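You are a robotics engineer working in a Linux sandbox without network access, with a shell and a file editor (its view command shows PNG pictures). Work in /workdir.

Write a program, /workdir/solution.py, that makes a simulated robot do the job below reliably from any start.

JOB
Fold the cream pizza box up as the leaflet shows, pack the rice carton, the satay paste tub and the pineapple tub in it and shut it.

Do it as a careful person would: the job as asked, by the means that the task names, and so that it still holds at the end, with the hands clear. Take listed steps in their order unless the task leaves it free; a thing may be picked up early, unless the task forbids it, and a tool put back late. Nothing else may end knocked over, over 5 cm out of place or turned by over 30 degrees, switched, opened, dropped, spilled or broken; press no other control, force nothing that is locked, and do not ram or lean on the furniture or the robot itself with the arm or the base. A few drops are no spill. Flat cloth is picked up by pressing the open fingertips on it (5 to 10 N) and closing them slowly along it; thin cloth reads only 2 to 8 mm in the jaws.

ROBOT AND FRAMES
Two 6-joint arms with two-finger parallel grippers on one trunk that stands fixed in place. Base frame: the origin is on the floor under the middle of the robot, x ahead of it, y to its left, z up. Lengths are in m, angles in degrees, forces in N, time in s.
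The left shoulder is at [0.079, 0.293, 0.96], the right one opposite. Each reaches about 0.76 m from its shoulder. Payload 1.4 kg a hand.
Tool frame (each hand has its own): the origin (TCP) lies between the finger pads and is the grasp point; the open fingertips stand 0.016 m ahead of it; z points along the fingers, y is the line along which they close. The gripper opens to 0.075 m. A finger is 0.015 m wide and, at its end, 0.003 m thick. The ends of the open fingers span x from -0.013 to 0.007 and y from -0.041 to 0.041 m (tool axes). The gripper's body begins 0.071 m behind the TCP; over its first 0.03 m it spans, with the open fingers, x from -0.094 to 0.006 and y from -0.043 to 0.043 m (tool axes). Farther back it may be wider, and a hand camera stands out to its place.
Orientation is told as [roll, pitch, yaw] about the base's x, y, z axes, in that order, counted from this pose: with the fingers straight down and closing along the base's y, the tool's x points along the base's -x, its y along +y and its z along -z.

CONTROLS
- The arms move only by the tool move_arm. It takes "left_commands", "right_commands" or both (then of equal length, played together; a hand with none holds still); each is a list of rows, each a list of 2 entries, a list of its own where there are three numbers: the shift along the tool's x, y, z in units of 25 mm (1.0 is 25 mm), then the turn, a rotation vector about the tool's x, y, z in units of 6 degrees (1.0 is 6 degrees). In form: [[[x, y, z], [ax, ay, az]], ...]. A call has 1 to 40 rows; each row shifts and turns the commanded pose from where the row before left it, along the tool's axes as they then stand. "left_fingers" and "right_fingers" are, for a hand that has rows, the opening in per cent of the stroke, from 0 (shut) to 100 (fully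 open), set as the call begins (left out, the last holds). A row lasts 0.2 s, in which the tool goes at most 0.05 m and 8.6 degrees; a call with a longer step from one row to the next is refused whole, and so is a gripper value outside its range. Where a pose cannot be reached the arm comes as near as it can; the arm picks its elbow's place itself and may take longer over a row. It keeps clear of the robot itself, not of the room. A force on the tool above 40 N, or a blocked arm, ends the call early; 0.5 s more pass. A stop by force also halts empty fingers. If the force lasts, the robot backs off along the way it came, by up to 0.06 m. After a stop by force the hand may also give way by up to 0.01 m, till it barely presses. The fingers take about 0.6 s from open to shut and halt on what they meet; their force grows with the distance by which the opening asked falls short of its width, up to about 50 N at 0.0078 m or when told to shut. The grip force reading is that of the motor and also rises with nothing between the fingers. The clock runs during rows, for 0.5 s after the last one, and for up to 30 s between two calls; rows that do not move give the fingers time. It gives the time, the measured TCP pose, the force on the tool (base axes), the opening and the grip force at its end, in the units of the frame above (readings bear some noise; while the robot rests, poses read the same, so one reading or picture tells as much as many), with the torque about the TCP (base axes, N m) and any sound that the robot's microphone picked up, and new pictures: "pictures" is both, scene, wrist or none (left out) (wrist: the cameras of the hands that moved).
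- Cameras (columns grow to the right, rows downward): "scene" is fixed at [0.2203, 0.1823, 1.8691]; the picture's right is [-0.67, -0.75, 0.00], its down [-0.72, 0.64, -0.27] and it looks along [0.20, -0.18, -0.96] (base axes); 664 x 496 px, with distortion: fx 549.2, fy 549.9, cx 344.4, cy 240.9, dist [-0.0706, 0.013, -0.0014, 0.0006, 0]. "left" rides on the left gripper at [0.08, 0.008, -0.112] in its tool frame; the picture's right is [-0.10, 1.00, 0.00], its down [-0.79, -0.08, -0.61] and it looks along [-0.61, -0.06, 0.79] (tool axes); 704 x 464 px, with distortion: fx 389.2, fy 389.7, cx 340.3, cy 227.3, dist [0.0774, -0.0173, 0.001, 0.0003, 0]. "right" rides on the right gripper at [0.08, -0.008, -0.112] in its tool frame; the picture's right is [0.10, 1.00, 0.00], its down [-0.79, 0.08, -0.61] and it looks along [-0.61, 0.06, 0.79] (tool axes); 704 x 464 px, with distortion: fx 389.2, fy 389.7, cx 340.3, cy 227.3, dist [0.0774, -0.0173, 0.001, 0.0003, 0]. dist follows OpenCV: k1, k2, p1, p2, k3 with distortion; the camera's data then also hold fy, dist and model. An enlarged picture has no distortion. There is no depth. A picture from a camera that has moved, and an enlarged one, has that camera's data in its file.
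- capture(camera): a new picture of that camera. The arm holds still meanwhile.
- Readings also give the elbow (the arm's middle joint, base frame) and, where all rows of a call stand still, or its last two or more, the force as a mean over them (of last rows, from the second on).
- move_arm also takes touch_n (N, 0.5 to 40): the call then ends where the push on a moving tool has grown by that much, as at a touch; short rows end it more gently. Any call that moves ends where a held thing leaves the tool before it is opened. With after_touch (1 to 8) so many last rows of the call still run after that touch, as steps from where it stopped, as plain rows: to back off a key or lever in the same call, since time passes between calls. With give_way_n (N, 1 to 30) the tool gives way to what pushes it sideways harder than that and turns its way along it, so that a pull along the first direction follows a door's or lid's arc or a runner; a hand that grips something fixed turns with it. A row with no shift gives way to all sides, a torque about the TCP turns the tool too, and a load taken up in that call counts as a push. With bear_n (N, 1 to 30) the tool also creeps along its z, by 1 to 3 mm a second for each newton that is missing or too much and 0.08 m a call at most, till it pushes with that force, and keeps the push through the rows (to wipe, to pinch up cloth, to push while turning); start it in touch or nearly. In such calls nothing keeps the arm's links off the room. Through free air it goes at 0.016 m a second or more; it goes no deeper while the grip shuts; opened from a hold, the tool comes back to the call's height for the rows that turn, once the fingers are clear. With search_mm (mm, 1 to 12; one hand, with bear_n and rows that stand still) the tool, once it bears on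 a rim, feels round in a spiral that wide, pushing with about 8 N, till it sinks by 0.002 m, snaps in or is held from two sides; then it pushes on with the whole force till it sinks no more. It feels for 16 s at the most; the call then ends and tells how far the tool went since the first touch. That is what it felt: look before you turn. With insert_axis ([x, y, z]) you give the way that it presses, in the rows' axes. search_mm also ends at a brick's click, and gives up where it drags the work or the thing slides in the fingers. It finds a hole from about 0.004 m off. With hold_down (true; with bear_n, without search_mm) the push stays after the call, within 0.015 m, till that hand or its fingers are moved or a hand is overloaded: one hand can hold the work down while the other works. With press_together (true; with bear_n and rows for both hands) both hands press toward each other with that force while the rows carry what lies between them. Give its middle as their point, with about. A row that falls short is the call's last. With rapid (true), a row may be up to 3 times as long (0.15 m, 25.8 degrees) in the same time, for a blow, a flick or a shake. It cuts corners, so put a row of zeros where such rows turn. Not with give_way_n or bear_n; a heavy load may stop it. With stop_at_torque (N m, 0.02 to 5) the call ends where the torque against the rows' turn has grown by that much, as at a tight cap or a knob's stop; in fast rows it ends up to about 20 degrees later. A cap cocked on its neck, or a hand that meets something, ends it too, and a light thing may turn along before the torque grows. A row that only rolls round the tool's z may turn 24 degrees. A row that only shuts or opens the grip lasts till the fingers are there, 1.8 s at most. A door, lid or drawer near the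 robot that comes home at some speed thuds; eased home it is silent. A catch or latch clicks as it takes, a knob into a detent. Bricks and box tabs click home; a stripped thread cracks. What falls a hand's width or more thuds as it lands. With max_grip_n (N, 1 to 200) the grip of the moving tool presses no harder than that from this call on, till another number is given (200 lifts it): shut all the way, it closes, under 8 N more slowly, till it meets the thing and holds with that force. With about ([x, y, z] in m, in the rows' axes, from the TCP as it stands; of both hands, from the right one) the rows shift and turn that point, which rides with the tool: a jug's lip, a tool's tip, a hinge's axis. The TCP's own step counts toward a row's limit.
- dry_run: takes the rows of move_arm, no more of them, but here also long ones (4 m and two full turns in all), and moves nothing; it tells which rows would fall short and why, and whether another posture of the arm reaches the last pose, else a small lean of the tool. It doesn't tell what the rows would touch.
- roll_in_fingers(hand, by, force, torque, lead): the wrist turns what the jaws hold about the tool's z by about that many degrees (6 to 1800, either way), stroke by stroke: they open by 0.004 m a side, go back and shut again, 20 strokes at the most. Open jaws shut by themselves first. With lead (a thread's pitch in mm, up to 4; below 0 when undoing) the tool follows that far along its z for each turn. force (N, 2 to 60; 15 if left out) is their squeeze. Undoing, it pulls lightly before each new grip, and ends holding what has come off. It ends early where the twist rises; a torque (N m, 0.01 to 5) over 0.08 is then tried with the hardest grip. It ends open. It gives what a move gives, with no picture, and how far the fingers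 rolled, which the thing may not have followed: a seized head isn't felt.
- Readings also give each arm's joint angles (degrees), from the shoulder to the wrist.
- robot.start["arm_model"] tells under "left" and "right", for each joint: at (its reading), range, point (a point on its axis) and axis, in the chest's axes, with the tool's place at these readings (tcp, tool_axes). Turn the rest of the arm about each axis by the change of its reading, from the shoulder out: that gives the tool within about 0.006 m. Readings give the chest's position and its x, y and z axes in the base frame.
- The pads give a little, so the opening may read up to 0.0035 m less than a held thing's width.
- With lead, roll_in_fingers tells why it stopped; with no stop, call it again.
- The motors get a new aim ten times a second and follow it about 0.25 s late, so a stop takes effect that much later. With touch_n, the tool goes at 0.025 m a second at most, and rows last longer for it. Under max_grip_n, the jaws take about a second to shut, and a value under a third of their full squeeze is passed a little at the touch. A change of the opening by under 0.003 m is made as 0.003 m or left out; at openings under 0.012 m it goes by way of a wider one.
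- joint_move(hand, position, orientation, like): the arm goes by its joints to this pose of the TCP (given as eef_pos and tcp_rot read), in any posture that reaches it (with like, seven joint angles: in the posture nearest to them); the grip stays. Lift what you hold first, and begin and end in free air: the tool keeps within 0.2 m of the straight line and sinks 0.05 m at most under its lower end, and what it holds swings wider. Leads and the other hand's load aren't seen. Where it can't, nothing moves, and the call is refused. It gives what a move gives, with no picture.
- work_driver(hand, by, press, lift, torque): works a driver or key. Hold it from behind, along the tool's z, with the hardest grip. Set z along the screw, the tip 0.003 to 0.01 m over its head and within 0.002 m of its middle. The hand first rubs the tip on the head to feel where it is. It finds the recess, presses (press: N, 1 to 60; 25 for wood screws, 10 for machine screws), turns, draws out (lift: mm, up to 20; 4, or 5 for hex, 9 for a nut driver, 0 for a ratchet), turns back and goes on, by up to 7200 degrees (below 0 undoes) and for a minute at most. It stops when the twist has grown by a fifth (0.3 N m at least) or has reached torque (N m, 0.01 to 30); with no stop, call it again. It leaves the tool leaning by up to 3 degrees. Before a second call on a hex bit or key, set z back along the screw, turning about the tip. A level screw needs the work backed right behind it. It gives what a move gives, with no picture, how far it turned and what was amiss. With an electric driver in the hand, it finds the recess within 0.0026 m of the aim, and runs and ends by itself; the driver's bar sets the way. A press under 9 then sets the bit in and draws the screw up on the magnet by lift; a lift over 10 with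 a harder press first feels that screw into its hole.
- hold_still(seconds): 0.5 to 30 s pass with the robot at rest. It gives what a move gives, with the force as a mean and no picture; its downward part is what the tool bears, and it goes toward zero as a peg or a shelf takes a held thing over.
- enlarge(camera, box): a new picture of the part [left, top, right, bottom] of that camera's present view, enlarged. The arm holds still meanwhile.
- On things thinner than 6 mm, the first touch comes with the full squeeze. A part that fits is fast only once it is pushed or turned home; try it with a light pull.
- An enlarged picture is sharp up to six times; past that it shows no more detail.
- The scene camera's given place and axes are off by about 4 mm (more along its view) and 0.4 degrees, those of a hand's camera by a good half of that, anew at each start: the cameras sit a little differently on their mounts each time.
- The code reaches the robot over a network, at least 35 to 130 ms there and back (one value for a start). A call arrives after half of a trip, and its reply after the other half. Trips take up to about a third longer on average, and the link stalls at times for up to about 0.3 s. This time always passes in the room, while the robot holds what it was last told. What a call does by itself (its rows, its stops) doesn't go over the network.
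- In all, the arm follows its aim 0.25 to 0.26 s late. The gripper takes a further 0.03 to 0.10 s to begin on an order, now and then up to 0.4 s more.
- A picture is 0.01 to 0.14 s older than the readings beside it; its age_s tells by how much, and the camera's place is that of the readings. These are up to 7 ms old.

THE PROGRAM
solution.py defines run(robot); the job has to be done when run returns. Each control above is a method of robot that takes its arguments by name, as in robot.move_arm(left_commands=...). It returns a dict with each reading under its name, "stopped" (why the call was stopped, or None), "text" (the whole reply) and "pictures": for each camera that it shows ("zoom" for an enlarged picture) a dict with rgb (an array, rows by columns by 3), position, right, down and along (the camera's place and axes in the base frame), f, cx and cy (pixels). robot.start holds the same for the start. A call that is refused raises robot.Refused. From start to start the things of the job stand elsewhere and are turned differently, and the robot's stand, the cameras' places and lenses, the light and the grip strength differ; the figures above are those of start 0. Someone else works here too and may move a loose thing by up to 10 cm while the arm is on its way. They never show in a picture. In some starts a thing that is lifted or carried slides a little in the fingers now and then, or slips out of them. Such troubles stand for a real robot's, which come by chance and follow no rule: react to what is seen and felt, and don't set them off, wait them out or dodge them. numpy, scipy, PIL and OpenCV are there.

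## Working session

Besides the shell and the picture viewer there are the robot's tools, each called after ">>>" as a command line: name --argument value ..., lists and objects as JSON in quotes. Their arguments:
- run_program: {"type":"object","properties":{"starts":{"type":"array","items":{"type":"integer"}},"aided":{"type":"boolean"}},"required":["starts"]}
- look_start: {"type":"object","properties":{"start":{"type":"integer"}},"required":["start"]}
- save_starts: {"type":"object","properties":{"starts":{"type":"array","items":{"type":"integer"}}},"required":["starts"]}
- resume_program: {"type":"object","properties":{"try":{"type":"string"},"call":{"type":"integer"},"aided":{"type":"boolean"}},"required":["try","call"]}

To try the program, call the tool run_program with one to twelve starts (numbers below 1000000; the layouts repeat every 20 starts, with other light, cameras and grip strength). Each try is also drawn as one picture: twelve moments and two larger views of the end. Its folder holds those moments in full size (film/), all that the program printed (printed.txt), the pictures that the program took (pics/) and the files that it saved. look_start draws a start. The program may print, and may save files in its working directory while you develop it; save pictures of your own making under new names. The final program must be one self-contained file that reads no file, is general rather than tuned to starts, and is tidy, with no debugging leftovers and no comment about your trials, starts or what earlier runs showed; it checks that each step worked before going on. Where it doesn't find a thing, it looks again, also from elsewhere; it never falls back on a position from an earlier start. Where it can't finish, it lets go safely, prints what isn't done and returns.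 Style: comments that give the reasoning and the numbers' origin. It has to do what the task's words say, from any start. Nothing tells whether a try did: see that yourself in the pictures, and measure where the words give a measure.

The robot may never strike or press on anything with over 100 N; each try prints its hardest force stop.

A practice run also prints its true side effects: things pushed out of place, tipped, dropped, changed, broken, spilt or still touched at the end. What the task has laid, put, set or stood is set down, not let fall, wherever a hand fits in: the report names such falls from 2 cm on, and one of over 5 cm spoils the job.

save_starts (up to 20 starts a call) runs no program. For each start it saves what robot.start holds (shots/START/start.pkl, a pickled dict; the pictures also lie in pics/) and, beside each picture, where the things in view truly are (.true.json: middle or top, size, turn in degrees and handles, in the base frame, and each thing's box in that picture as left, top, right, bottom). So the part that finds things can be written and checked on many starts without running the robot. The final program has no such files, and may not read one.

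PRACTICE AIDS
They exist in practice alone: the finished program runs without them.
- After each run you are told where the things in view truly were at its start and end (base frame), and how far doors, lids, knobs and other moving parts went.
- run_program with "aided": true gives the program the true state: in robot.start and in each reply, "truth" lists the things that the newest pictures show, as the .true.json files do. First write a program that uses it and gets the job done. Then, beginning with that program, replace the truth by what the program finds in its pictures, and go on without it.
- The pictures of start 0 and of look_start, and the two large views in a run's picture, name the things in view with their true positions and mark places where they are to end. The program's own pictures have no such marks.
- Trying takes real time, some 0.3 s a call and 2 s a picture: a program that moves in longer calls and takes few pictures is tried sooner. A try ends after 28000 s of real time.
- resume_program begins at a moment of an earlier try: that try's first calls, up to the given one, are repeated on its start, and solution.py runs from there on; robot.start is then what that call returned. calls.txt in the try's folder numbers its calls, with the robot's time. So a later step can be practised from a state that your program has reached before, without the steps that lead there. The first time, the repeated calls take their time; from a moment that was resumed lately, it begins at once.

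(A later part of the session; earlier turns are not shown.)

```bash
cd /workdir/dev; cat model.py pnp.py arm.py plan.py
```

```text
TH=3.0
def _sym(half): return half+[(-x,y) for x,y in half[::-1]]
def _panels():
    X,Y=A([1.,0,0]),A([0,1.,0]); P={}
    P['base']=(None,None,None,_sym([(81.5,-86.5),(81.5,86.5)]))
    P['front']=('base',(0,-86.5),-X,_sym([(83,-131.7),(83,-92),(81.5,-86.5)]))
    P['top']=('front',(0,-131.5),-X,_sym([(78.7,-138.5),(78.7,-131.5)]))
    P['inner']=('top',(0,-138.5),-X,_sym([(28,-181.5),(30,-184.5),(60,-184.5),(62,-181.5),(75.8,-181.5),(78.7,-138.5)]))
    P['back']=('base',(0,86.5),X,_sym([(81.5,86.5),(81.5,131.7)]))
    P['lid']=('back',(0,131.5),X,_sym([(77.5,131.5),(77.5,294.6)]))
    P['flap']=('lid',(0,294.6),X,_sym([(72,294.6),(60.5,331)]))
    for s,n in ((-1,'-'),(1,'+')):
        m=lambda pts:[(s*x,y) for x,y in pts][::s]
        P['side'+n]=('base',(s*81.5,0),-s*Y,m([(81.5,-83.5),(126.3,-83.5),(126.3,83.5),(81.5,83.5)]))
        P['fear'+n]=('side'+n,(s*104,-83.3),-X,m([(84.5,-142),(115,-142),(124.7,-122),(124.7,-83.5),(84.5,-83.5)]))
        P['bear'+n]=('side'+n,(s*104,83.3),X,m([(84.5,83.5),(124.7,83.5),(124.7,115.5),(115,135.3),(84.5,135.3)]))
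        P['wing'+n]=('lid',(s*77,213),-s*Y,m([(77,138),(84.5,139.3),(92,144.3),(99,152.5),(106.5,164.3),(113.7,178.7),(113.7,273),(77,286.7)]))
    return P
PANELS=_panels()
TRUE={'front':'front wall','top':'wall top','inner':'inner wall','back':'back wall','lid':'lid','flap':'lid flap','side-':'left side','side+':'right side','fear-':'left front ear','fear+':'right front ear','bear-':'left back ear','bear+':'right back ear','wing-':'left lid wing','wing+':'right lid wing'}
def posed(angles):
    """panel -> (R,t): flat blank coordinates (mm) into the box frame"""
    T={}
    for n,(par,piv,ax,_) in PANELS.items():
        if par is None: T[n]=(np.eye(3),np.zeros(3)); continue
        R,t=T[par]; Q=rv(ax,angles.get(n,0.)); p=A([*piv,TH/2]); T[n]=(R@Q,t+R@(p-Q@p))
    return T
def _inside(poly,q):
    x,y=q[...,0],q[...,1]; c=np.zeros(x.shape,bool)
    for (x0,y0),(x1,y1) in zip(poly,poly[1:]+poly[:1]):
        if y0!=y1: c^=((y0>y)!=(y1>y))&(x<x0+(y-y0)*(x1-x0)/(y1-y0))
    return c
def outline(step=4.,clear=5.):
    """points on the blank's free edges: panel, flat xy, outward normal"""
    out=[]
    for n,(_,_,_,poly) in PANELS.items():
        for a,b in zip(poly,poly[1:]+poly[:1]):
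            a,b=A(a,float),A(b,float); L=np.linalg.norm(b-a)
            if L<6: continue
            t=(b-a)/L; nn=A([t[1],-t[0]]); k=int((L-3)/step)+1
            for s in (np.arange(k)+.5)/k*(L-3)+1.5:
                q=a+t*s
                if not any(_inside(P[3],A([q+nn*d for d in (1,clear/2,clear)])).any() for P in PANELS.values()): out.append((n,q,nn))
    return [o[0] for o in out],A([o[1] for o in out]),A([o[2] for o in out])
def _grid(poly,step=8.):
    v=A(poly,float); lo,hi=v.min(0),v.max(0)
    g=np.stack(np.meshgrid(np.arange(lo[0]+step/2,hi[0],step),np.arange(lo[1]+step/2,hi[1],step)),-1).reshape(-1,2)
    e=[a+(b-a)*t for a,b in zip(v,np.roll(v,-1,0)) for t in np.linspace(0,1,int(np.linalg.norm(b-a)/4)+1,endpoint=False)]
    q=np.r_[g[_inside(poly,g)],e]; return np.c_[q,np.full(len(q),TH/2)]
GRID={n:_grid(P[3]) for n,P in PANELS.items()}
def cloud(F,angles,names=None):
    return F.c+np.vstack([GRID[n]@Q.T+t for n,(Q,t) in posed(angles).items() if names is None or n in names])@F.R.T/1000
from scipy.optimize import least_squares
from scipy.ndimage import map_coordinates
def cam_of(pic): return A(pic['position'],float),Rot.from_matrix(A([pic['right'],pic['down'],pic['along']]).T).as_matrix()
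def proj(pic,cam,P):
    c=dict(pic); c['position']=cam[0]; c['right'],c['down'],c['along']=cam[1].T
    return project(c,P)
def redness(pic):
    im=cv2.GaussianBlur(pic['rgb'].astype(np.float32),(0,0),0.8)+2
    return np.log(im[...,0]/im[...,1]),im
OUT=outline()
def fit_flat(pic,F,cam,verbose=None):
    rg,im=redness(pic); H,W=rg.shape
    g=(rg<-0.03)&(rg>-0.32)&(im[...,1]>40)&(np.log(im[...,2]/im[...,1])<-0.04)
    tab=np.median(rg[g]); card=tab+0.245
    e=im[...,0]-np.exp(tab)*im[...,1]
    bright=np.median(im[...,1][abs(rg-card)<0.05])
    _,q,nn=OUT; P=lambda q,z:F.c+np.c_[q,z*np.ones(len(q))]@F.R.T/1000
    face=np.einsum('ij,ij->i',np.c_[nn,0*nn[:,0]]@F.R.T,cam[0]-P(q,0))>0
    X=P(q,np.where(face,1.2,TH)); X2=P(q+np.c_[-nn[:,1],nn[:,0]],np.where(face,1.2,TH)); Xo=P(q+nn,np.where(face,1.2,TH))
    piv=F.c
    def move(x): Q=Rot.from_rotvec(x[:3]).as_matrix(); return cam[0]+x[3:],Q@cam[1]
    x=np.zeros(6)
    for rng,sc in ((60,15),(40,8),(25,4),(12,2),(6,1),(4,.6),(4,.5)):
        c=move(x); u=proj(pic,c,X); t=proj(pic,c,X2)-u; n=np.c_[t[:,1],-t[:,0]]; n/=np.linalg.norm(n,axis=1)[:,None]; n*=np.sign(np.einsum('ij,ij->i',n,proj(pic,c,Xo)-u))[:,None]
        D=(X-c[0])@c[1]; ok=(D[:,2]>0.03)&(np.hypot(D[:,0],D[:,1])<1.3*D[:,2])&(u[:,0]>4)&(u[:,0]<W-5)&(u[:,1]>4)&(u[:,1]<H-5)
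        s=np.arange(-rng-5,rng+5.1,.5); pts=u[ok,None]+n[ok,None]*s[None,:,None]; co=[pts[...,1],pts[...,0]]
        R_=map_coordinates(rg,co,order=1,cval=9); E=map_coordinates(e,co,order=1); G=map_coordinates(im[...,1],co,order=1)
        k=8; good=(abs(R_[:,:-2*k]-card)<0.09)&(abs(R_[:,2*k:]-tab)<0.09)&(G[:,:-2*k]>0.45*bright)&(G[:,2*k:]>0.15*bright)
        gr=(E[:,k-2:-k-2]-E[:,k+2:-k+2])*good; sm=s[k:-k]
        j=np.argmax(gr*np.exp(-(sm/rng)**2),1); ii=np.arange(len(j)); hit=gr[ii,j]>0.03*bright
        w=np.clip(E[:,k-2:-k-2]-E[:,k+2:-k+2],0,None)**2*(abs(sm[None]-sm[j][:,None])<=1.6); d=(w*sm).sum(1)/(w.sum(1)+1e-9)
        idx=np.where(ok)[0][hit]; m=u[idx]+n[idx]*d[hit,None]
        if len(idx)<20: return None
        f=lambda x:np.r_[np.einsum('ij,ij->i',proj(pic,move(x),X[idx])-m,n[idx]),sc*x[:3]/0.05,sc*x[3:]/0.01]
        r=least_squares(f,x,loss='cauchy',f_scale=sc,x_scale=0.01); x=r.x
    res=r.fun[:-6]; cov=np.linalg.inv(r.jac.T@r.jac)*0.5**2
    if verbose:
        v=pic['rgb'][...,::-1].copy()
        for a in proj(pic,move(x),X)[ok]: cv2.circle(v,tuple(int(z) for z in a),1,(255,0,0),-1)
        for a,z in zip(m,res): cv2.circle(v,tuple(int(z) for z in a),1,(0,255,0) if abs(z)<1 else (0,0,255),-1)
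        cv2.imwrite(verbose,v)
    return move(x),(abs(res)<1).sum(),len(res),np.median(abs(res)),np.sqrt(np.diag(cov)),(idx,res,m,n[idx],X[idx])
def true_frame(things):
    T={t['name'].replace('cream pizza box ',''):t for t in things}; S=[];D=[]
    C={'cream pizza box':(0,0),'left side':(-104,0),'right side':(104,0),'front wall':(0,-109),'back wall':(0,109),'lid':(0,213),'lid flap':(0,313),'inner wall':(0,-160.7),'wall top':(0,-135),'left back ear':(-104,108.8),'right back ear':(104,108.8),'left front ear':(-104,-111.8),'right front ear':(104,-111.8)}
    for k,v in C.items():
        if k in T: S.append(v); D.append(T[k]['centre'][:2])
    S=A(S)/1000;D=A(D); s=S-S.mean(0); d=D-D.mean(0); a=np.arctan2((s[:,0]*d[:,1]-s[:,1]*d[:,0]).sum(),(s*d).sum())
    return Frame(D.mean(0)-rv(UP,np.degrees(a))[:2,:2]@S.mean(0),np.degrees(a))
CAL={14:{'left':([-0.29,-0.62,-0.09,0.74,0.5,1.82],[0,.17,-.07,1.33,.51,-.23],[4.34,-2.08,-1.1,-.08,-.03,.04]),
         'right':([0.37,0.08,-0.09,0.06,1.18,-0.71],[0,.1,-.14,.77,.63,0],[-0.02,-0.29,0.18,.04,-.29,0])},
     10:{'left':([1.49,-3.29,4.1,-2.52,1.44,-0.1],[0,.54,-.99,1.68,-.09,-.06],[-2.76,.17,1.06,.19,-.03,0]),
         'right':([.09,-1.92,1.25,-1.15,.76,4.07],[0,.24,.15,.34,.52,-.06],[-1.57,.86,.4,-.24,-.39,0])}}
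class CBot(Bot):
    """Bot in true coordinates."""
    def __init__(s,robot,cal):
        super().__init__(robot); s.cal={h:[A(x,float) for x in v] for h,v in cal.items()}
        s.trim={h:np.zeros(6) for h in cal}; s.want={h:s.true(h) for h in cal}
    def dq(s,h,q):
        p,R,J=fk(h,q); G=J.T@np.r_[0,0,-10,np.cross(R@A([-.044,0,-.1]),[0,0,-10])]
        return s.cal[h][0]+s.cal[h][1]*G
    def q(s,h): return ik(h,*s.pose(h))[0]
    def true(s,h):
        q=s.q(h); return fk(h,q+s.dq(h,q))[:2]
    def aim(s,h,p,R,f=(0,0,0),tip=(0,0,0)):
        q,m,reach,_=ik(h,p,R)
        if m<0 or reach<0: print('!! unreachable',h,q.round(0),round(reach,3))
        J=fk(h,q)[2]; f=A(f,float)
        return fk(h,q-s.dq(h,q)+s.trim[h]+np.degrees(J.T@np.r_[f,np.cross(R@A(tip,float),f)]/KQ))[:2]
    def move(s,h,way,f=None,step=0.03,hold=0,**kw):
        """way: list of (p,R[,force,tip])"""
        if isinstance(way,tuple): way=[way]
        cmds=[]; a=s.cmd[h]
        for w in way:
            c=s.aim(h,*w); cmds+=s.line(a,c,step); a=c
        s.want[h]=way[-1][:2]
        r=s.play({h:cmds+[cmds[-1]]*hold},{} if f is None else {h:f},**kw)
        if r['stopped'] and 'left the tool' in r['stopped']: return s.move(h,way[-1],f,step,hold,**kw)
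        if 'other arm' in r['text'] or r['stopped'] and 'touch_n' not in kw: raise SystemError('short')
        return r
    def settle(s,h,n=2,tol=0.0007,**kw):
        for k in range(n):
            p,R=s.want[h]; t,T=s.true(h)
            if np.linalg.norm(p-t)<tol and ang(R,T)<0.5: break
            s.trim[h]=np.clip(s.trim[h]+0.8*(ik(h,p,R)[0]-ik(h,t,T)[0]),-1.5,1.5); s.move(h,(p,R),**kw)
    def servo(s,h,way,tip,tol=.003,n=3,fmax=14,each=None,gain=.8,**kw):
        off=ik(h,*s.cmd[h])[0]+s.dq(h,s.q(h))-ik(h,*s.true(h))[0]
        for i,(p,R) in enumerate(w[:2] for w in way):
            q=ik(h,p,R)[0]
            for k in range(n):
                s.play({h:s.line(s.cmd[h],fk(h,q-s.dq(h,q)+off)[:2],.02)},**kw)
                if s.last['stopped'] or 'out of reach' in s.last['text']: raise SystemError('short')
                t,T=s.true(h); e=np.linalg.norm(t+T@A(tip)-p-R@A(tip))
                new=off+gain*(q-ik(h,t,T)[0]); f=np.linalg.lstsq(fk(h,q)[2].T,KQ*np.radians(new),rcond=None)[0][:3]
                off=new*min(1,fmax/np.linalg.norm(f))
                if e<tol: break
            if each: each(i,k)
    def tips(s,h,F,tag=''):
        p,R=s.true(h); g=s.last[h+'_finger_gap']
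        print(tag,h[0],'t',s.last['t'],F.inv(p+R@A([0,-g/2,.016])),F.inv(p+R@A([0,g/2,.016])) if g>.002 else '','F',(F.R.T@A(s.last[h+'_ft_force'])).round(0),*(('gap',g,s.last[h+'_grip_force']) if .001<g<.03 else ()))
def things(r): return r['truth']['things'] if isinstance(r['truth'],dict) else r['truth']
def hand(F,lean,toward,spin):
    d=F.R@A([cosd(toward),sind(toward),0]); c=F.R@A([cosd(spin),sind(spin),0])
    return rv(np.cross(UP,d),lean)@tool(-UP,c)
T0=[0,0,.016]
def hold(b,h,P,R,N,side=(0,0,0)):
    H=lambda z,n:(at(P+UP*z,R,T0),R,-UP*n+A(side)*n/N,T0)
    b.move(h,H(.06,0),0); b.move(h,H(.009,0)); b.settle(h); b.move(h,[H(0,0),H(0,5)],step=.004); b.move(h,H(0,N),step=.01)
def rep(b,F,n,*names):
    for h,p in b.last.get('pictures',{}).items(): b.save(h[0]+n,p)
    bx=b.T['box']; print('  ##',n,' '.join(f"{k}={b.T[TRUE[k]]['now']}{'' if TRUE[k] in b.new else '?'}" for k in names),'box',F.inv(A(bx['centre'])),bx['yaw'],bx['tilt'])
def pads(d,tilts,leans,azs=(0,)):
    """orientations in which a finger's pad faces along the level direction d"""
    g=A([(t,l,a,c) for t in tilts for l in leans for a in azs for c in (-1,1)],float)
    D=col(cosd(g[:,2]))*d+col(sind(g[:,2]))*np.cross(UP,d)
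    z0=D*col(sind(g[:,0]))-UP*col(cosd(g[:,0])); x0=col(g[:,3])*np.cross(UP,D); c,s=col(cosd(g[:,1])),col(sind(g[:,1]))
    z,x=z0*c-x0*s,x0*c+z0*s; y=np.cross(z,x)
    return g,np.stack([x,y,z],-1),-np.sign(dot(y,D))
def hand_gap(p,R,gap,pts,tip=None,skip=0):
    """least distance of the points to the hand, for each pose"""
    X=((pts-p[...,None,:])@R).astype(np.float32); d=lambda E,X:(X@E[:,:3].T+E[:,3]).max(-1)
    Y=X.copy(); Y[...,1]=abs(Y[...,1])-gap/2; f=d(_FING,Y)
    if skip: f=np.where(np.linalg.norm(X-tip[...,None,:],axis=-1)<skip,1,f)
    return np.min([f]+[d(E,X) for E in _REST],0).min(-1)
def thin(pts,step):
    return pts[np.unique((pts/step).round().astype(int),axis=0,return_index=True)[1]]
class Option:
    """K ways to lead a tool point through M points"""
    def __init__(s,h,R,tip,P,f,gap,cost,clouds,label=None,skip=.014,margin=5,room=.002):
        K,M=len(R),P.shape[-2]; R=np.broadcast_to(R[:,None] if R.ndim==3 else R,(K,M,3,3)); tip=A(tip,float)
        tip=np.broadcast_to(tip[:,None] if tip.ndim==2 else tip,(K,M,3)); P=np.broadcast_to(P,(K,M,3)); f=np.broadcast_to(A(f,float),(K,M,3))
        p=P-mv(R,tip); q,m=vik(h,p,R); qc=loaded(h,q,f,tip); off=np.linalg.norm(vfk(h,qc)[0][3][0]-p,axis=-1).max(1)
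        m=np.minimum(m,np.minimum(qc-QLO,QHI-qc).min(-1)+3).min(1); low=(p[...,2,None]+R[...,2,:]@LOWPTS.T).min((1,2))
        i=np.flatnonzero((m>margin)&(low>.752)&(off<.108)); s.why=[K,int((m>margin).sum()),len(i)]
        C=vcaps(h,np.concatenate([q[i],qc[i]],1),gap); ok=body_gap(h,C).min(1,initial=1)>0; i,C=i[ok],C[ok]; s.why.append(len(i))
        for j,c in enumerate(clouds):
            j=min(j,M-1)
            for part in np.array_split(c[np.argsort(-c[:,2])],len(c)//200+1):
                if len(part) and len(i): ok=hand_gap(p[i,j],R[i,j],gap,part,tip[i,j],skip)>room; i,C=i[ok],C[ok]
        s.why.append(len(i)); cost=cost+np.clip(15-m,0,None)*.3+off*30; o=np.argsort(cost[i]); i=i[o]; s.C=C[o]
        s.h,s.gap=h,gap; s.p,s.R,s.tip,s.f,s.q,s.qc,s.cost,s.m,s.off=(x[i] for x in (p,R,tip,f,q,qc,cost,m,off))
        s.label=None if label is None else label[i]
    def way(s,k): return [(s.p[k,j],s.R[k,j],s.f[k,j],s.tip[k,j]) for j in range(s.p.shape[1])]
    def tell(s,k): return f'{s.h} {s.label[k] if s.label is not None else k} cost {s.cost[k]:.1f} m {s.m[k]:.0f} off {s.off[k]*1000:.0f}'
def pair(pairs,want=.012,nw=16):
    best=(30,)
    for W,H in pairs:
        for w in range(min(nw,len(W.cost))):
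            i=np.arange(len(H.cost)); d=np.ones(len(i)); M=W.q.shape[1]
            for j in [M-1,2*M-1,M//2,M+M//2]+list(range(2*M)):
                c=W.cost[w]+H.cost[i]+np.maximum(0,want-d)*1000; ok=c<best[0]; i,d=i[ok],d[ok]
                if not len(i): break
                d=np.minimum(d,vapart(H.C[i,j//M],W.C[w,j]))
            else:
                c=W.cost[w]+H.cost[i]+np.maximum(0,want-d)*1000; k=c.argmin()
                if c[k]<best[0]: best=c[k],W,w,H,i[k],d[k]
    if len(best)==1: raise SystemError('no plan '+' | '.join(f'{x.h} {x.why}' for p in pairs for x in p))
    c,W,w,H,o,d=best; print('PLAN',W.tell(w),'| hold',H.tell(o),'| apart',round(d*1000))
    return W,w,H,o
def holders(h,F,spots,N,cl,leans=(0,15,30,45),side=(0,0,0)):
    g,R=hands(F,leans,range(0,360,45),range(0,360,30)); n=len(g); spots=A(spots,float)
    P=np.repeat(A([F.P(*s[:2],3) for s in spots]),n,0)[:,None]; lab=np.c_[np.repeat(spots[:,:2],n,0),np.tile(g,(len(spots),1))]
    cl=thin(cl[cl[:,2]>.7455],.006)
    return Option(h,np.tile(R,(len(spots),1,1)),T0,P,A(side)-N*UP,0,np.repeat(spots[:,2],n)+lab[:,2]*.02,[cl],lab,skip=0,room=.005)
def fam(n): return [n]+[k for c,P in PANELS.items() if P[0]==n for k in fam(c)]
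def raised(F,st,names=None):
    c=cloud(F,st,names); return c[c[:,2]>.7445]
def side_path(s,a0,a1=176,y=-45):
    """finger tip (x,z), force (x,z) and angle for overfolding a side"""
    out=[]
    for a in list(np.arange(a0,a1-5,12.))+[a1]:
        c,n=A([cosd(a),sind(a)]),A([-sind(a),cosd(a)]); deep=np.interp(a,[60,90],[16,9])
        edge=44.8*c-1.5*n+A([-deep*sind(8),-deep]); face=np.interp(a,[90,130,176],[36,38,36])*c-2.5*n; w=np.clip((a-78)/12,0,1)
        P=edge*(1-w)+face*w+[81.5,1.5]; P[1]=max(P[1],2); f=np.interp(a,[60,100],[6,7.5])*n-np.interp(a,[20,60],[4,0])*c
        out.append((a,A([s*P[0],y,P[1]]),A([s*f[0],0,f[1]])))
    return out
def plan_side(F,st,s,a0,N=18):
    n='side'+'-+'[s>0]; pairs=[]; others=raised(F,st,[k for k in PANELS if k not in fam(n)])
    cl=np.vstack([others]+[cloud(F,{**st,n:a},fam(n)) for a in (90,115,140,170)])
    for h,e in (('right',-1),('left',1)):
        g,R,sg=pads(-s*F.ex,(4,8,12),(0,15,30,42)); gap=.045; ys=(20,45,65); tip=np.c_[np.where(g[:,1]>0,.005,0),sg*gap/2,0*sg+.015]
        paths=[side_path(s,a0,y=e*y) for y in ys]; rep_=lambda x:np.repeat(A(x),len(g),0); til=lambda x:np.concatenate([x]*len(ys))
        W=Option(h,til(R),til(tip),rep_([[F.P(*p) for _,p,_ in path] for path in paths]),A([F.R@f for _,_,f in paths[0]]),gap,til(abs(g[:,0]-8)*.1+g[:,1]*.02)+rep_(ys)*.02,[others]*len(paths[0]),np.c_[til(g),rep_(ys)*e]); W.angles=[a for a,_,_ in paths[0]]
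        pairs.append((W,holders(OTHER[h],F,[(s*x,-e*v,v*.03+(15-x)*.04) for x in (15,-10) for v in (15,40,65)],N,cl,side=s*F.ex*4)))
    return pair(pairs)
def tipped(F,st,s,a):
    """points of the blank while all but side s is swung up by a about that side's crease"""
    n='side'+'-+'[s>0]; piv=F.P(s*81.5,0,1.5); c=cloud(F,st,[k for k in PANELS if k not in fam(n)])
    c=piv+(c-piv)@rv(s*F.ey,a).T; return c[c[:,2]>.7455]
def plan_seesaw(F,st,s,top=50,N=20):
    b=st.get('side'+'+-'[s>0],0); angs=[0,3,6,10,15,21,28,35,42,top]; pairs=[]; piv=F.P(s*81.5,0,1.5); d=s*F.ex
    cl=np.vstack([tipped(F,st,s,a) for a in (top/2,top+8)])
    for h in ('right','left'):
        g,R,sg=pads(d,(8,14),(0,15,30,42)); gap=.06; ys=(-70,-30,15,60); tip=np.c_[np.where(g[:,1]>0,.005,0),sg*gap/2,0*sg+.015]
        deep=min(10,44.8*sind(b)); e=[F.P(-s*(81.5+44.8*cosd(b)),y,1+44.8*sind(b)) for y in ys]
        P=A([[piv+rv(s*F.ey,a)@(x-piv)-UP*deep/1000 for a in angs] for x in e]); f=A([rv(s*F.ey,a)@(d*np.interp(a,[20,50],[7,4])+UP*min(2,a*.2)) for a in angs])
        rep_=lambda x:np.repeat(A(x),len(g),0); til=lambda x:np.concatenate([x]*len(ys))
        W=Option(h,til(R),til(tip),rep_(P),f,gap,til(abs(g[:,0]-14)*.05+g[:,1]*.03)+abs(rep_(ys)-20)*.015,[],np.c_[til(g),rep_(ys)]); W.angles=angs
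        pairs.append((W,holders(OTHER[h],F,[(s*94,v,abs(v-30)*.02) for v in (-60,-30,0,30,60)],N,cl)))
    return pair(pairs)
def _edge(a,b,n): return np.linspace(a,b,n)
FPTS=np.vstack([_edge((x0,s*3,16),(x1,s*y1,z1),34) for s in (-1,1) for x0,x1,y1,z1 in ((6,7,25,-52),(-6,-94,20,-35),(0,-30,25,-52))]+[_edge((-6,0,16),(-94,0,-35),34)])/1000
def touch_path(F,st,n,spot,angles,R):
    """where the shut fingers' tip has to be to bear on panel n's outer face at spot"""
    P=[]; C=[]; N=[]; poly=PANELS[n][3]; X=(FPTS-T0)@np.swapaxes(R,-1,-2)@F.R*1000
    for j,a in enumerate(angles):
        Q,t=posed({**st,n:a})[n]; sp=A(spot,float); sp=sp[j] if sp.ndim==2 else sp; Y=(X if X.ndim==3 else X[:,j])@Q+[*sp,0]
        c=Y[np.arange(len(Y)),np.where(_inside(poly,Y),Y[...,2],-99).argmax(-1)]; C.append(c); N.append(F.R@Q[:,2])
        P.append(F.P(*(Q@[*sp,0]+t))-c[:,2:]*N[-1]/1000)
    return np.stack(P,1),np.stack(C,1),A(N)
def hold_spots(kind):
    if kind=='f': return [(x,y,abs(y-60)*.005+abs(x)*.01) for x in (-35,0,35) for y in (20,60,108)]
    return [(x,y,abs(y+40)*.005+abs(x)*.01) for x in (-35,0,35) for y in (-10,-45,-110)]
def plan_ear(F,st,n,top=156,N=12):
    s=1 if n[-1]=='+' else -1; e=-1 if n[0]=='f' else 1; a0=min(st.get(n,0),60)-16; angs=np.linspace(a0,top,int((top-a0)/20)+2); pairs=[]
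    g,R0=hands(F,(0,12,24,36),range(0,360,30),range(0,360,20)); ks=(0,.3,.6,.9)
    R=np.concatenate([A([rv(UP,s*e*k*(a-70)) for a in angs])[None]@R0[:,None] for k in ks]); g=np.c_[np.tile(g,(len(ks),1)),np.repeat(ks,len(R0))]
    P,C,Nn=touch_path(F,st,n,(s*95,e*124),angs,R); lever=abs(C[...,1])-83.5; tipping=(abs(C[...,0])-81.5)/np.maximum(lever,1)*cosd(angs)
    cost=np.clip(tipping.max(1)-.35,0,9)*6+np.clip(-tipping.min(1)-.35,0,9)*1.5+C[...,2].mean(1)*.1+g[:,0]*.01+g[:,3]*.5
    ok=(lever.min(1)>18)&(cost<9); g,R,P,cost=np.c_[g,tipping.max(1),tipping.min(1)][ok].round(2),R[ok],P[ok],cost[ok]
    others=thin(raised(F,st,[k for k in PANELS if k!=n]),.006); cl=np.vstack([others]+[cloud(F,{**st,n:a},[n]) for a in (60,110,150)])
    for h in ('right','left'):
        W=Option(h,R,T0,P,Nn*1.5,0,cost,[others]*len(angs),g,skip=0,room=.003); W.angles=angs
        pairs.append((W,holders(OTHER[h],F,hold_spots(n[0]),N,cl,leans=(0,20,40))))
    return pair(pairs)
def many(g,R,tip,paths,ys):
    rep_=lambda x:np.repeat(A(x),len(g),0); til=lambda x:np.concatenate([x]*len(ys))
    return til(R),til(tip),rep_(paths),til(g),rep_(ys)
def front_holders(h,F,st,N):
    return holders(h,F,[(x,y,abs(y-20)*.01+abs(x)*.01) for x in (-35,0,35) for y in (-5,20,45)],N,np.vstack([raised(F,st),cloud(F,{**st,'front':90},fam('front'))]),leans=(0,15,30,45),side=-F.ey*2)
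def plan_front_lift(F,st,top):
    a0=st.get('front',0); angs=[a0,a0+3,a0+6]+list(np.arange(a0+11,top,7.))+[top]; pairs=[]; deep=min(14,95*sind(max(a0,0)))
    g,R,sg=pads(F.ey,(6,12),(0,15,30,42)); gap=.06; xs=(-12,12); tip=np.c_[np.where(g[:,1]>0,.005,0),sg*gap/2,0*sg+.015]
    paths=[[F.P(x,-86.5-95*cosd(a),1+95*sind(a)-deep) for a in angs] for x in xs]
    f=A([rv(-F.ex,a)@(F.ey*np.interp(a,[25,60],[6,1.5])+UP*np.interp(a-a0,[0,10],[0,2.8])) for a in angs])
    R,tip,P,g,x=many(g,R,tip,paths,xs)
    for h in ('right','left'):
        W=Option(h,R,tip,P,f,gap,abs(g[:,0]-12)*.05+g[:,1]*.03,[raised(F,st,[k for k in PANELS if k not in fam('front')])]*len(angs),np.c_[g,x]); W.angles=angs
        pairs.append((W,front_holders(OTHER[h],F,st,14)))
    return pair(pairs)
def roll_path():
    return [(-165,50),(-140,72),(-112,84),(-88,86),(-74,82),(-62,72),(-55,65),(-61,62),(-58,53),(-57,44),(-57,34),(-58,24),(-59,18)]
def plan_roll(F,st):
    pairs=[]; g,R,sg=pads(F.ey,(0,),(0,)); gap=.035; xs=(-10,); tip=np.c_[np.where(g[:,1]>0,.005,0),-sg*gap/2,0*sg+.015]
    paths=[[F.P(x,y,z) for y,z in roll_path()] for x in xs]
    f=A([F.R@A([0,y,z]) for y,z in [(0,0),(2,2),(3,1),(3,0),(5,-2),(4,-5),(3,-6),(0,-6),(0,-9),(0,-11),(0,-9),(0,-7),(0,-6)]])
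    R,tip,P,g,x=many(g,R,tip,paths,xs)
    for h in ('right','left'):
        W=Option(h,R,tip,P,f,gap,abs(g[:,0])*.05+g[:,1]*.03+abs(x)*.01,[raised(F,st,['side-','side+','bear-','bear+'])]*len(f),np.c_[g,x],room=.006)
        pairs.append((W,front_holders(OTHER[h],F,st,14)))
    return pair(pairs)
def plan_front_lift(F,st,top):
    angs=[0,2,4,7,11,16,22]+list(np.arange(29,top,7.))+[top]; pairs=[]; gap=.07
    T=[posed({'front':a,'top':.47*min(a,14),'inner':.39*min(a,14)})['inner'] for a in angs]
    for s in (-1,):
        g,R,sg=pads(-s*F.ex,(8,13),(0,15,30,42)); tip=np.c_[np.where(g[:,1]>0,.005,0),sg*gap/2,0*sg+.015]
        P=A([F.P(*(Q@[s*76.5,-172,1]+t)) for Q,t in T]); f=A([-s*F.ex*5+F.R@A([0,sind(a),cosd(a)])*min(3.1,a*.25) for a in angs])
        for h in ('right','left'):
            W=Option(h,R,tip,P,f,gap,abs(g[:,0]-13)*.05+g[:,1]*.03,[raised(F,st,[k for k in PANELS if k not in fam('front')])]*len(angs),g); W.angles=angs; W.out=s*F.ex
            pairs.append((W,holders(OTHER[h],F,[(x,y,abs(y+30)*.03+abs(x)*.01) for x in (-35,0,35) for y in (-45,-25,-5,20)],20,np.vstack([raised(F,st),cloud(F,{**st,'front':top},fam('front'))]),leans=(0,15,30,45),side=s*F.ex*3)))
    return pair(pairs)

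def plan_tuck(F,st,h,p,R,N=24):
    W=Option(h,R[None],T0,(p+R@T0)[None],(0,0,0),.012,A([0.]),[],margin=0)
    g,Rs=hands(F,(0,15,30,45),range(0,360,30),range(0,360,20)); xs=(-60,-40,40,55,68); n=len(g)
    P=np.repeat(A([F.P(x,-80,50) for x in xs]),n,0)[:,None]; lab=np.c_[np.repeat(xs,n),np.tile(g,(len(xs),1))]
    H=Option(OTHER[h],np.tile(Rs,(len(xs),1,1)),T0,P,-N*UP,0,lab[:,1]*.02+abs(lab[:,0])*.02+abs(cosd(lab[:,3])),[],lab)
    return pair([(W,H)])
```

```bash
cd /workdir/dev; cat exe.py; for e in 20 23 24 25 26 30 31; do echo "--- e$e"; cat e$e.py; done
```

```text
def parkpose(h): sg=SG[h]; return A([.27,.42*sg,1.0]),rpy(0,0,30*sg)
def travel(b,h,p,R,f=None,up=.06,top=.86):
    p0,R0=b.true(h); b.trim[h]=np.zeros(6); a=p0+UP*max(0,min(.12,max(top-p0[2],up*(p0[2]<.9)))); c=p+UP*max(0,top-p[2])
    while ik(h,a,R0)[1]<1 and a[2]>p0[2]: a=a-UP*.01
    qa,qb=ik(h,a,R0)[0],ik(h,c,R)[0]; n=int(abs(qb-qa).max()/6)+1
    way=[(a,R0)]+[fk(h,qa+(qb-qa)*k/n)[:2] for k in range(1,n+1)]; z0=min(a[2],c[2])
    way=[(x+UP*max(0,z0-x[2]),X) for x,X in way]
    b.move(h,way[0],step=.04); b.move(h,way[1:]+[(p,R)],f,step=.04)
def park(b,*hs):
    for h in hs: travel(b,h,*parkpose(h))
    print('parked',hs,b.last['t'])
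def resumed(robot,cal=14):
    b=CBot(robot,CAL[cal])
    for h in b.cmd: b.cmd[h]=b.aim(h,*parkpose(h))
    return b
def press(b,H,o):
    p,R,f,tip=H.way(o)[0]; h=H.h; travel(b,h,p+UP*.03,R,0); b.move(h,(p+UP*.008,R)); b.settle(h)
    b.move(h,[(p,R),(p,R,-5*UP,tip)],step=.004); b.move(h,(p,R,f,tip),step=.01)
def unpress(b,h):
    p,R=b.want[h]; b.move(h,[(p,R,-2*UP,T0),(p+UP*.03,R)],step=.01)
def lead(b,h,steps,tol=.003,n=3,fmax=14,gain=.7,each=None,**kw):
    """steps: p,R,f,tip,free"""
    off=b.trim[h].copy()
    for i,(p,R,f,tip,u) in enumerate(steps):
        p=p+f*.0006; goal=p+R@tip; u=A(u,float)
        for k in range(n):
            t,T=b.true(h); e=goal-t-T@tip; pp=p-u*(u@e)*(k>0); q=ik(h,pp,R)[0]; J=fk(h,q)[2]
            ff=np.degrees(J.T@np.r_[f,np.cross(R@tip,f)]/KQ)
            b.play({h:b.line(b.cmd[h],fk(h,q-b.dq(h,q)+ff+off)[:2],.02)},**kw)
            if b.last['stopped'] or 'out of reach' in b.last['text'] or 'other arm' in b.last['text']: raise SystemError('short')
            t,T=b.true(h); e=goal-t-T@tip; slack=u*(u@e); e=e-slack
            new=off+gain*(ik(h,p-slack,R)[0]-ik(h,t,T)[0]); tot=np.linalg.norm(np.linalg.lstsq(J.T,KQ*np.radians(new+ff),rcond=None)[0][:3])
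            if tot<max(fmax,np.linalg.norm(f)+3): off=new
            if np.linalg.norm(e)<tol: break
        b.want[h]=(p,R)
        if each: each(i,k)
def shot(b,F,tag,*names,cams=('right',)):
    for c in cams: b.snap(c,c[0]+tag)
    bx=b.T['box']; print('  ##',tag,'t',b.last['t'],' '.join(f"{k}={b.T[TRUE[k]]['now']}{'' if TRUE[k] in b.new else '?'}" if TRUE[k] in b.T else '' for k in names),'box',F.inv(A(bx['centre'])),bx['yaw'],bx['tilt'])
def reframe(b): bx=b.T['box']; return Frame(bx['centre'],bx['yaw'])
def overfold_side(b,F,st,s,a0,N=22):
    W,w,H,o=plan_side(F,st,s,a0,N); h=W.h; n='side'+'-+'[s>0]; way=W.way(w); press(b,H,o); b.tips(H.h,F)
    p,R,f,tip=way[0]; out=s*F.ex
    travel(b,h,p+out*.012+UP*.03,R,60); b.move(h,(p+out*.012,R)); b.settle(h); b.move(h,(p,R,-out*4,tip),step=.005); b.tips(h,F)
    steps=[(p,R,f,tip,(0,0,0)) for (p,R,f,tip),a in zip(way,W.angles)]
    def each(i,k): b.tips(h,F,f'{W.angles[i]:.0f} {k}'); i%2 or shot(b,F,f'{n}{i}',n,'fear'+n[-1],'bear'+n[-1],cams=(h,))
    lead(b,h,steps,each=each); p,R,f,tip=way[-1]
    b.move(h,(p,R,-UP*14,tip),step=.01); b.tips(h,F); shot(b,F,n+'down',n,cams=(h,))
    b.move(h,[w[:2] for w in way[:5:-1]]+[(way[6][0]+out*.012+UP*.04,R)],step=.01); shot(b,F,n+'rel',n,'fear'+n[-1],'bear'+n[-1],cams=(h,))
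    park(b,h); unpress(b,H.h); park(b,H.h)
def seesaw(b,F,st,s,top=50):
    W,w,H,o=plan_seesaw(F,st,s,top); h=W.h; n='side'+'-+'[s>0]; way=W.way(w); press(b,H,o); b.tips(H.h,F)
    p,R,f,tip=way[0]; out=-s*F.ex; flat=st.get('side'+'+-'[s>0],0)<3
    travel(b,h,p+out*.007+UP*.03,R,80); b.move(h,(p+out*.007+UP*.008,R)); b.settle(h)
    b.move(h,[(p+out*.007,R),(p+out*.007,R,-UP*2*flat,tip)],step=.003); b.move(h,(p,R,f-UP*2*flat,tip),step=.004); b.tips(h,F)
    for i,j in ((1,4),(4,7),(7,10)):
        b.move(h,way[i:j],step=.01); b.tips(h,F); shot(b,F,f'ss{n}{i}',n,'side'+'+-'[s>0],'back','lid','wing'+n[-1],cams=(h,H.h))
    p=way[3][0]; b.move(h,[(w[0],R,w[2]*.5,tip) for w in way[:3:-1]]+[(p+out*.015,R),(p+out*.015+UP*.04,R)],step=.02); shot(b,F,f'ss{n}rel',n,'back','lid','wing'+n[-1],cams=(h,H.h))
    park(b,h); unpress(b,H.h); park(b,H.h); shot(b,F,f'ss{n}end',n,'back','lid','wing'+n[-1],cams=('scene',))
def state(b): return {k:b.T[v]['now'] for k,v in TRUE.items() if v in b.T}
def look(b,tag=''):
    b.snap('scene'); print('  ##',tag,{k:v for k,v in state(b).items() if abs(v)>1},'unseen',[k for k,v in TRUE.items() if v not in b.new],b.T['box']['centre'],b.T['box']['yaw']); return reframe(b),state(b)
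def fold_ear(b,F,st,n):
    W,w,H,o=plan_ear(F,st,n); h=W.h; way=W.way(w); press(b,H,o); p,R,f,tip=way[0]
    travel(b,h,p+UP*.05,R,0); b.move(h,(p,R)); b.settle(h,1)
    def each(i,k): i%3 or shot(b,F,f'{n}{i}',n,'side'+n[-1],cams=(h,))
    lead(b,h,[x+((0,0,0),) for x in way[1:]],n=2,each=each); b.r.hold_still(seconds=5); b.tips(h,F); shot(b,F,n+'top',n,'side'+n[-1],cams=(h,))
    back=[x[:2] for x,a in zip(way,W.angles) if a>60][::-1]; b.move(h,back+[(back[-1][0]+UP*.05,back[-1][1])],step=.02); shot(b,F,n+'rel',n,'side'+n[-1],cams=(h,))
    park(b,h); unpress(b,H.h); park(b,H.h); st[n]=b.T[TRUE[n]]['now']
FR=('front','top','inner')
def lift_front(b,F,st,top):
    W,w,H,o=plan_front_lift(F,st,top); h=W.h; way=W.way(w); press(b,H,o); b.tips(H.h,F)
    p,R,f,tip=way[0]; out=W.out; flat=st.get('front',0)<3
    travel(b,h,p+out*.007+UP*.03,R,80); b.move(h,(p+out*.007+UP*.008,R)); b.settle(h)
    b.move(h,[(p+out*.007,R),(p+out*.007,R,-UP*2*flat,tip)],step=.003); b.move(h,(p,R,f-UP*2*flat,tip),step=.004); b.tips(h,F)
    for i in range(1,len(way),2):
        b.move(h,way[i:i+2],step=.01); b.tips(h,F); shot(b,F,f'fl{top}_{i}',*FR,cams=(h,))
    b.r.hold_still(seconds=4)
    back=[(x[0],R,x[2]*.5,tip) for x,a in zip(way,W.angles) if a>top*.4][::-1]; p=back[-1][0]
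    b.move(h,back+[(p+out*.02,R),(p+out*.02+UP*.04,R)],step=.02); shot(b,F,f'fl{top}rel',*FR,cams=(h,))
    park(b,h); unpress(b,H.h); park(b,H.h); st.update({k:b.T[TRUE[k]]['now'] for k in FR})
def roll(b,F,st):
    W,w,H,o=plan_roll(F,st); h=W.h; way=W.way(w); press(b,H,o); b.tips(H.h,F); p,R,f,tip=way[0]
    travel(b,h,p-F.ey*.02,R,47); b.move(h,(p,R)); b.settle(h)
    def each(i,k): b.tips(h,F,f'{i} {k}'); shot(b,F,f'roll{i}',*FR,'side-','side+','fear-','fear+',cams=(h,))
    lead(b,h,[x+((0,0,0),) for x in way[1:]],n=2,each=each,fmax=18); p,R,f,tip=way[-1]
    b.trim[h]*=0; q=p+F.ey*(-82-F.inv(p)[1])/1000+UP*.003; bar=T0
    b.move(h,(q+F.ey*.006,R,-UP*8,tip),32,hold=3); b.tips(h,F); shot(b,F,'pinch0',*FR,cams=(h,))
    b.move(h,(q+F.ey*.006,R),hold=1); b.move(h,(q,R),0,hold=5); b.tips(h,F); shot(b,F,'pinch1',*FR,cams=(h,))
    for D,N in ((0,18),(0,13),(0,10),(0,7),(12,30),(14,18),(14,13),(14,10),(14,7),(14,4)):
        b.move(h,(q,R,-UP*D,bar),0,hold=5,step=.005,max_grip_n=N); b.tips(h,F); shot(b,F,f'relax{D}_{N}',*FR,cams=(h,))
    b.move(h,(q,R),40,hold=3); b.move(h,(q+UP*.07,R)); shot(b,F,f'pinchrel',*FR,'side-','side+','fear-','fear+',cams=(h,))
    park(b,h); unpress(b,H.h); park(b,H.h)
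--- e20
def run(robot):
    b=CBot(robot,CAL[14]); park(b,'left','right')
    seesaw(b,*look(b),1)
    seesaw(b,*look(b),-1)
    F,st=look(b); overfold_side(b,F,st,1,st['side+'])
    F,st=look(b); overfold_side(b,F,st,-1,st['side-']); look(b)
--- e23
def run(robot):
    b=resumed(robot); st={'side-':89.4,'side+':72.7,'fear-':-31.4,'bear-':-31.5,'fear+':83}
    for n in ('fear-','bear+','bear-'):
        F,s=look(b); fold_ear(b,F,st,n); st['side'+n[-1]]=b.T[TRUE['side'+n[-1]]]['now']
    look(b)
--- e24
def run(robot):
    b=resumed(robot); st={'side-':83.9,'side+':75.8,'fear-':91.2,'fear+':83.1,'bear-':91.9,'bear+':93.0}
    F,s=look(b); lift_front(b,F,st,80)
    if st['front']<25: return
    F,s=look(b); roll(b,F,st); look(b)
--- e25
def run(robot):
    b=resumed(robot); st={'side-':83.9,'side+':75.8,'fear-':91.2,'fear+':83.1,'bear-':91.9,'bear+':93.0,'front':41.2}
    F,s=look(b); roll(b,F,st); look(b); b.zoom(F.P(0,60,0),.25,'zend')
--- e26
def run(robot):
    b=resumed(robot); F,st=look(b); hold_front(b,F); F,st=look(b)
    raise_lid(b,F,0,38,cams=('scene',)); F,st=look(b)
    raise_lid(b,F,7,106,cams=()); park(b,'left'); F,st=look(b); b.zoom(F.P(0,60,0),.25,'zup')
    G=Frame((.42,.06),50); carry(b,F,G); F,st=look(b); b.snap('right'); st=state(b); print(st); b.zoom(F.P(0,60,0),.25,'zturn')
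    twist(b,F,st,'wing+',156,25); park(b,'left'); F,st=look(b); b.snap('right'); st=state(b)
    twist(b,F,st,'wing-',156,25); park(b,'left'); F,st=look(b); b.zoom(F.P(0,60,0),.25,'zend')
--- e30
def both(b,tag=''):
    b.snap('right'); return look(b,tag)
def run(robot):
    b=again(robot); F,st=both(b); G=Frame((.40,.04),55)
    carry(b,F,G,0,15,6); F,st=both(b); st.setdefault('lid',11.5)
    twist(b,tframe(b,15),st,'wing+',168,30,d=29,k0=133); park(b,'left'); F,st=both(b)
    twist(b,tframe(b,15),st,'wing-',168,30,d=29,k0=133); park(b,'left'); F,st=both(b); b.zoom(F.P(0,60,0),.25,'zwings')
    carry(b,G,Frame((.385,.05),0),15,0,8); F,st=both(b)
    drive_flap(b,F,[S(st['back'],st['lid'],st['flap']),S(18,6,50),S(14,6,132),S(22,10,70)],0,'flap'); park(b,'left'); F,st=both(b); b.zoom(F.P(0,60,0),.25,'zflap')
    p,R=front_grip(F); b.move('right',(p,R)); b.move('right',(p,R),40,hold=2); b.move('right',(p+UP*.06,R)); park(b,'right'); F,st=look(b)
    y=b.T['rice carton']['yaw']
    pack(b,F,'rice carton',(0,38),(y,y+180)); F,st=look(b)
    pack(b,F,'pineapple tub',(34,-32),range(0,360,15)); F,st=look(b)
    pack(b,F,'satay paste tub',(-34,-32),range(0,360,15)); park(b,'right'); F,st=look(b); b.zoom(F.P(0,60,0),.2,'zpacked')
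    shut(b,F,st); look(b); b.zoom(F.P(0,0,0),.15,'zend')
--- e31
def run(robot):
    b=resumed(robot); F,st=look(b)
    shut(b,F,{'back':21.2,'lid':11}); look(b); b.zoom(F.P(0,0,0),.15,'zend')
```

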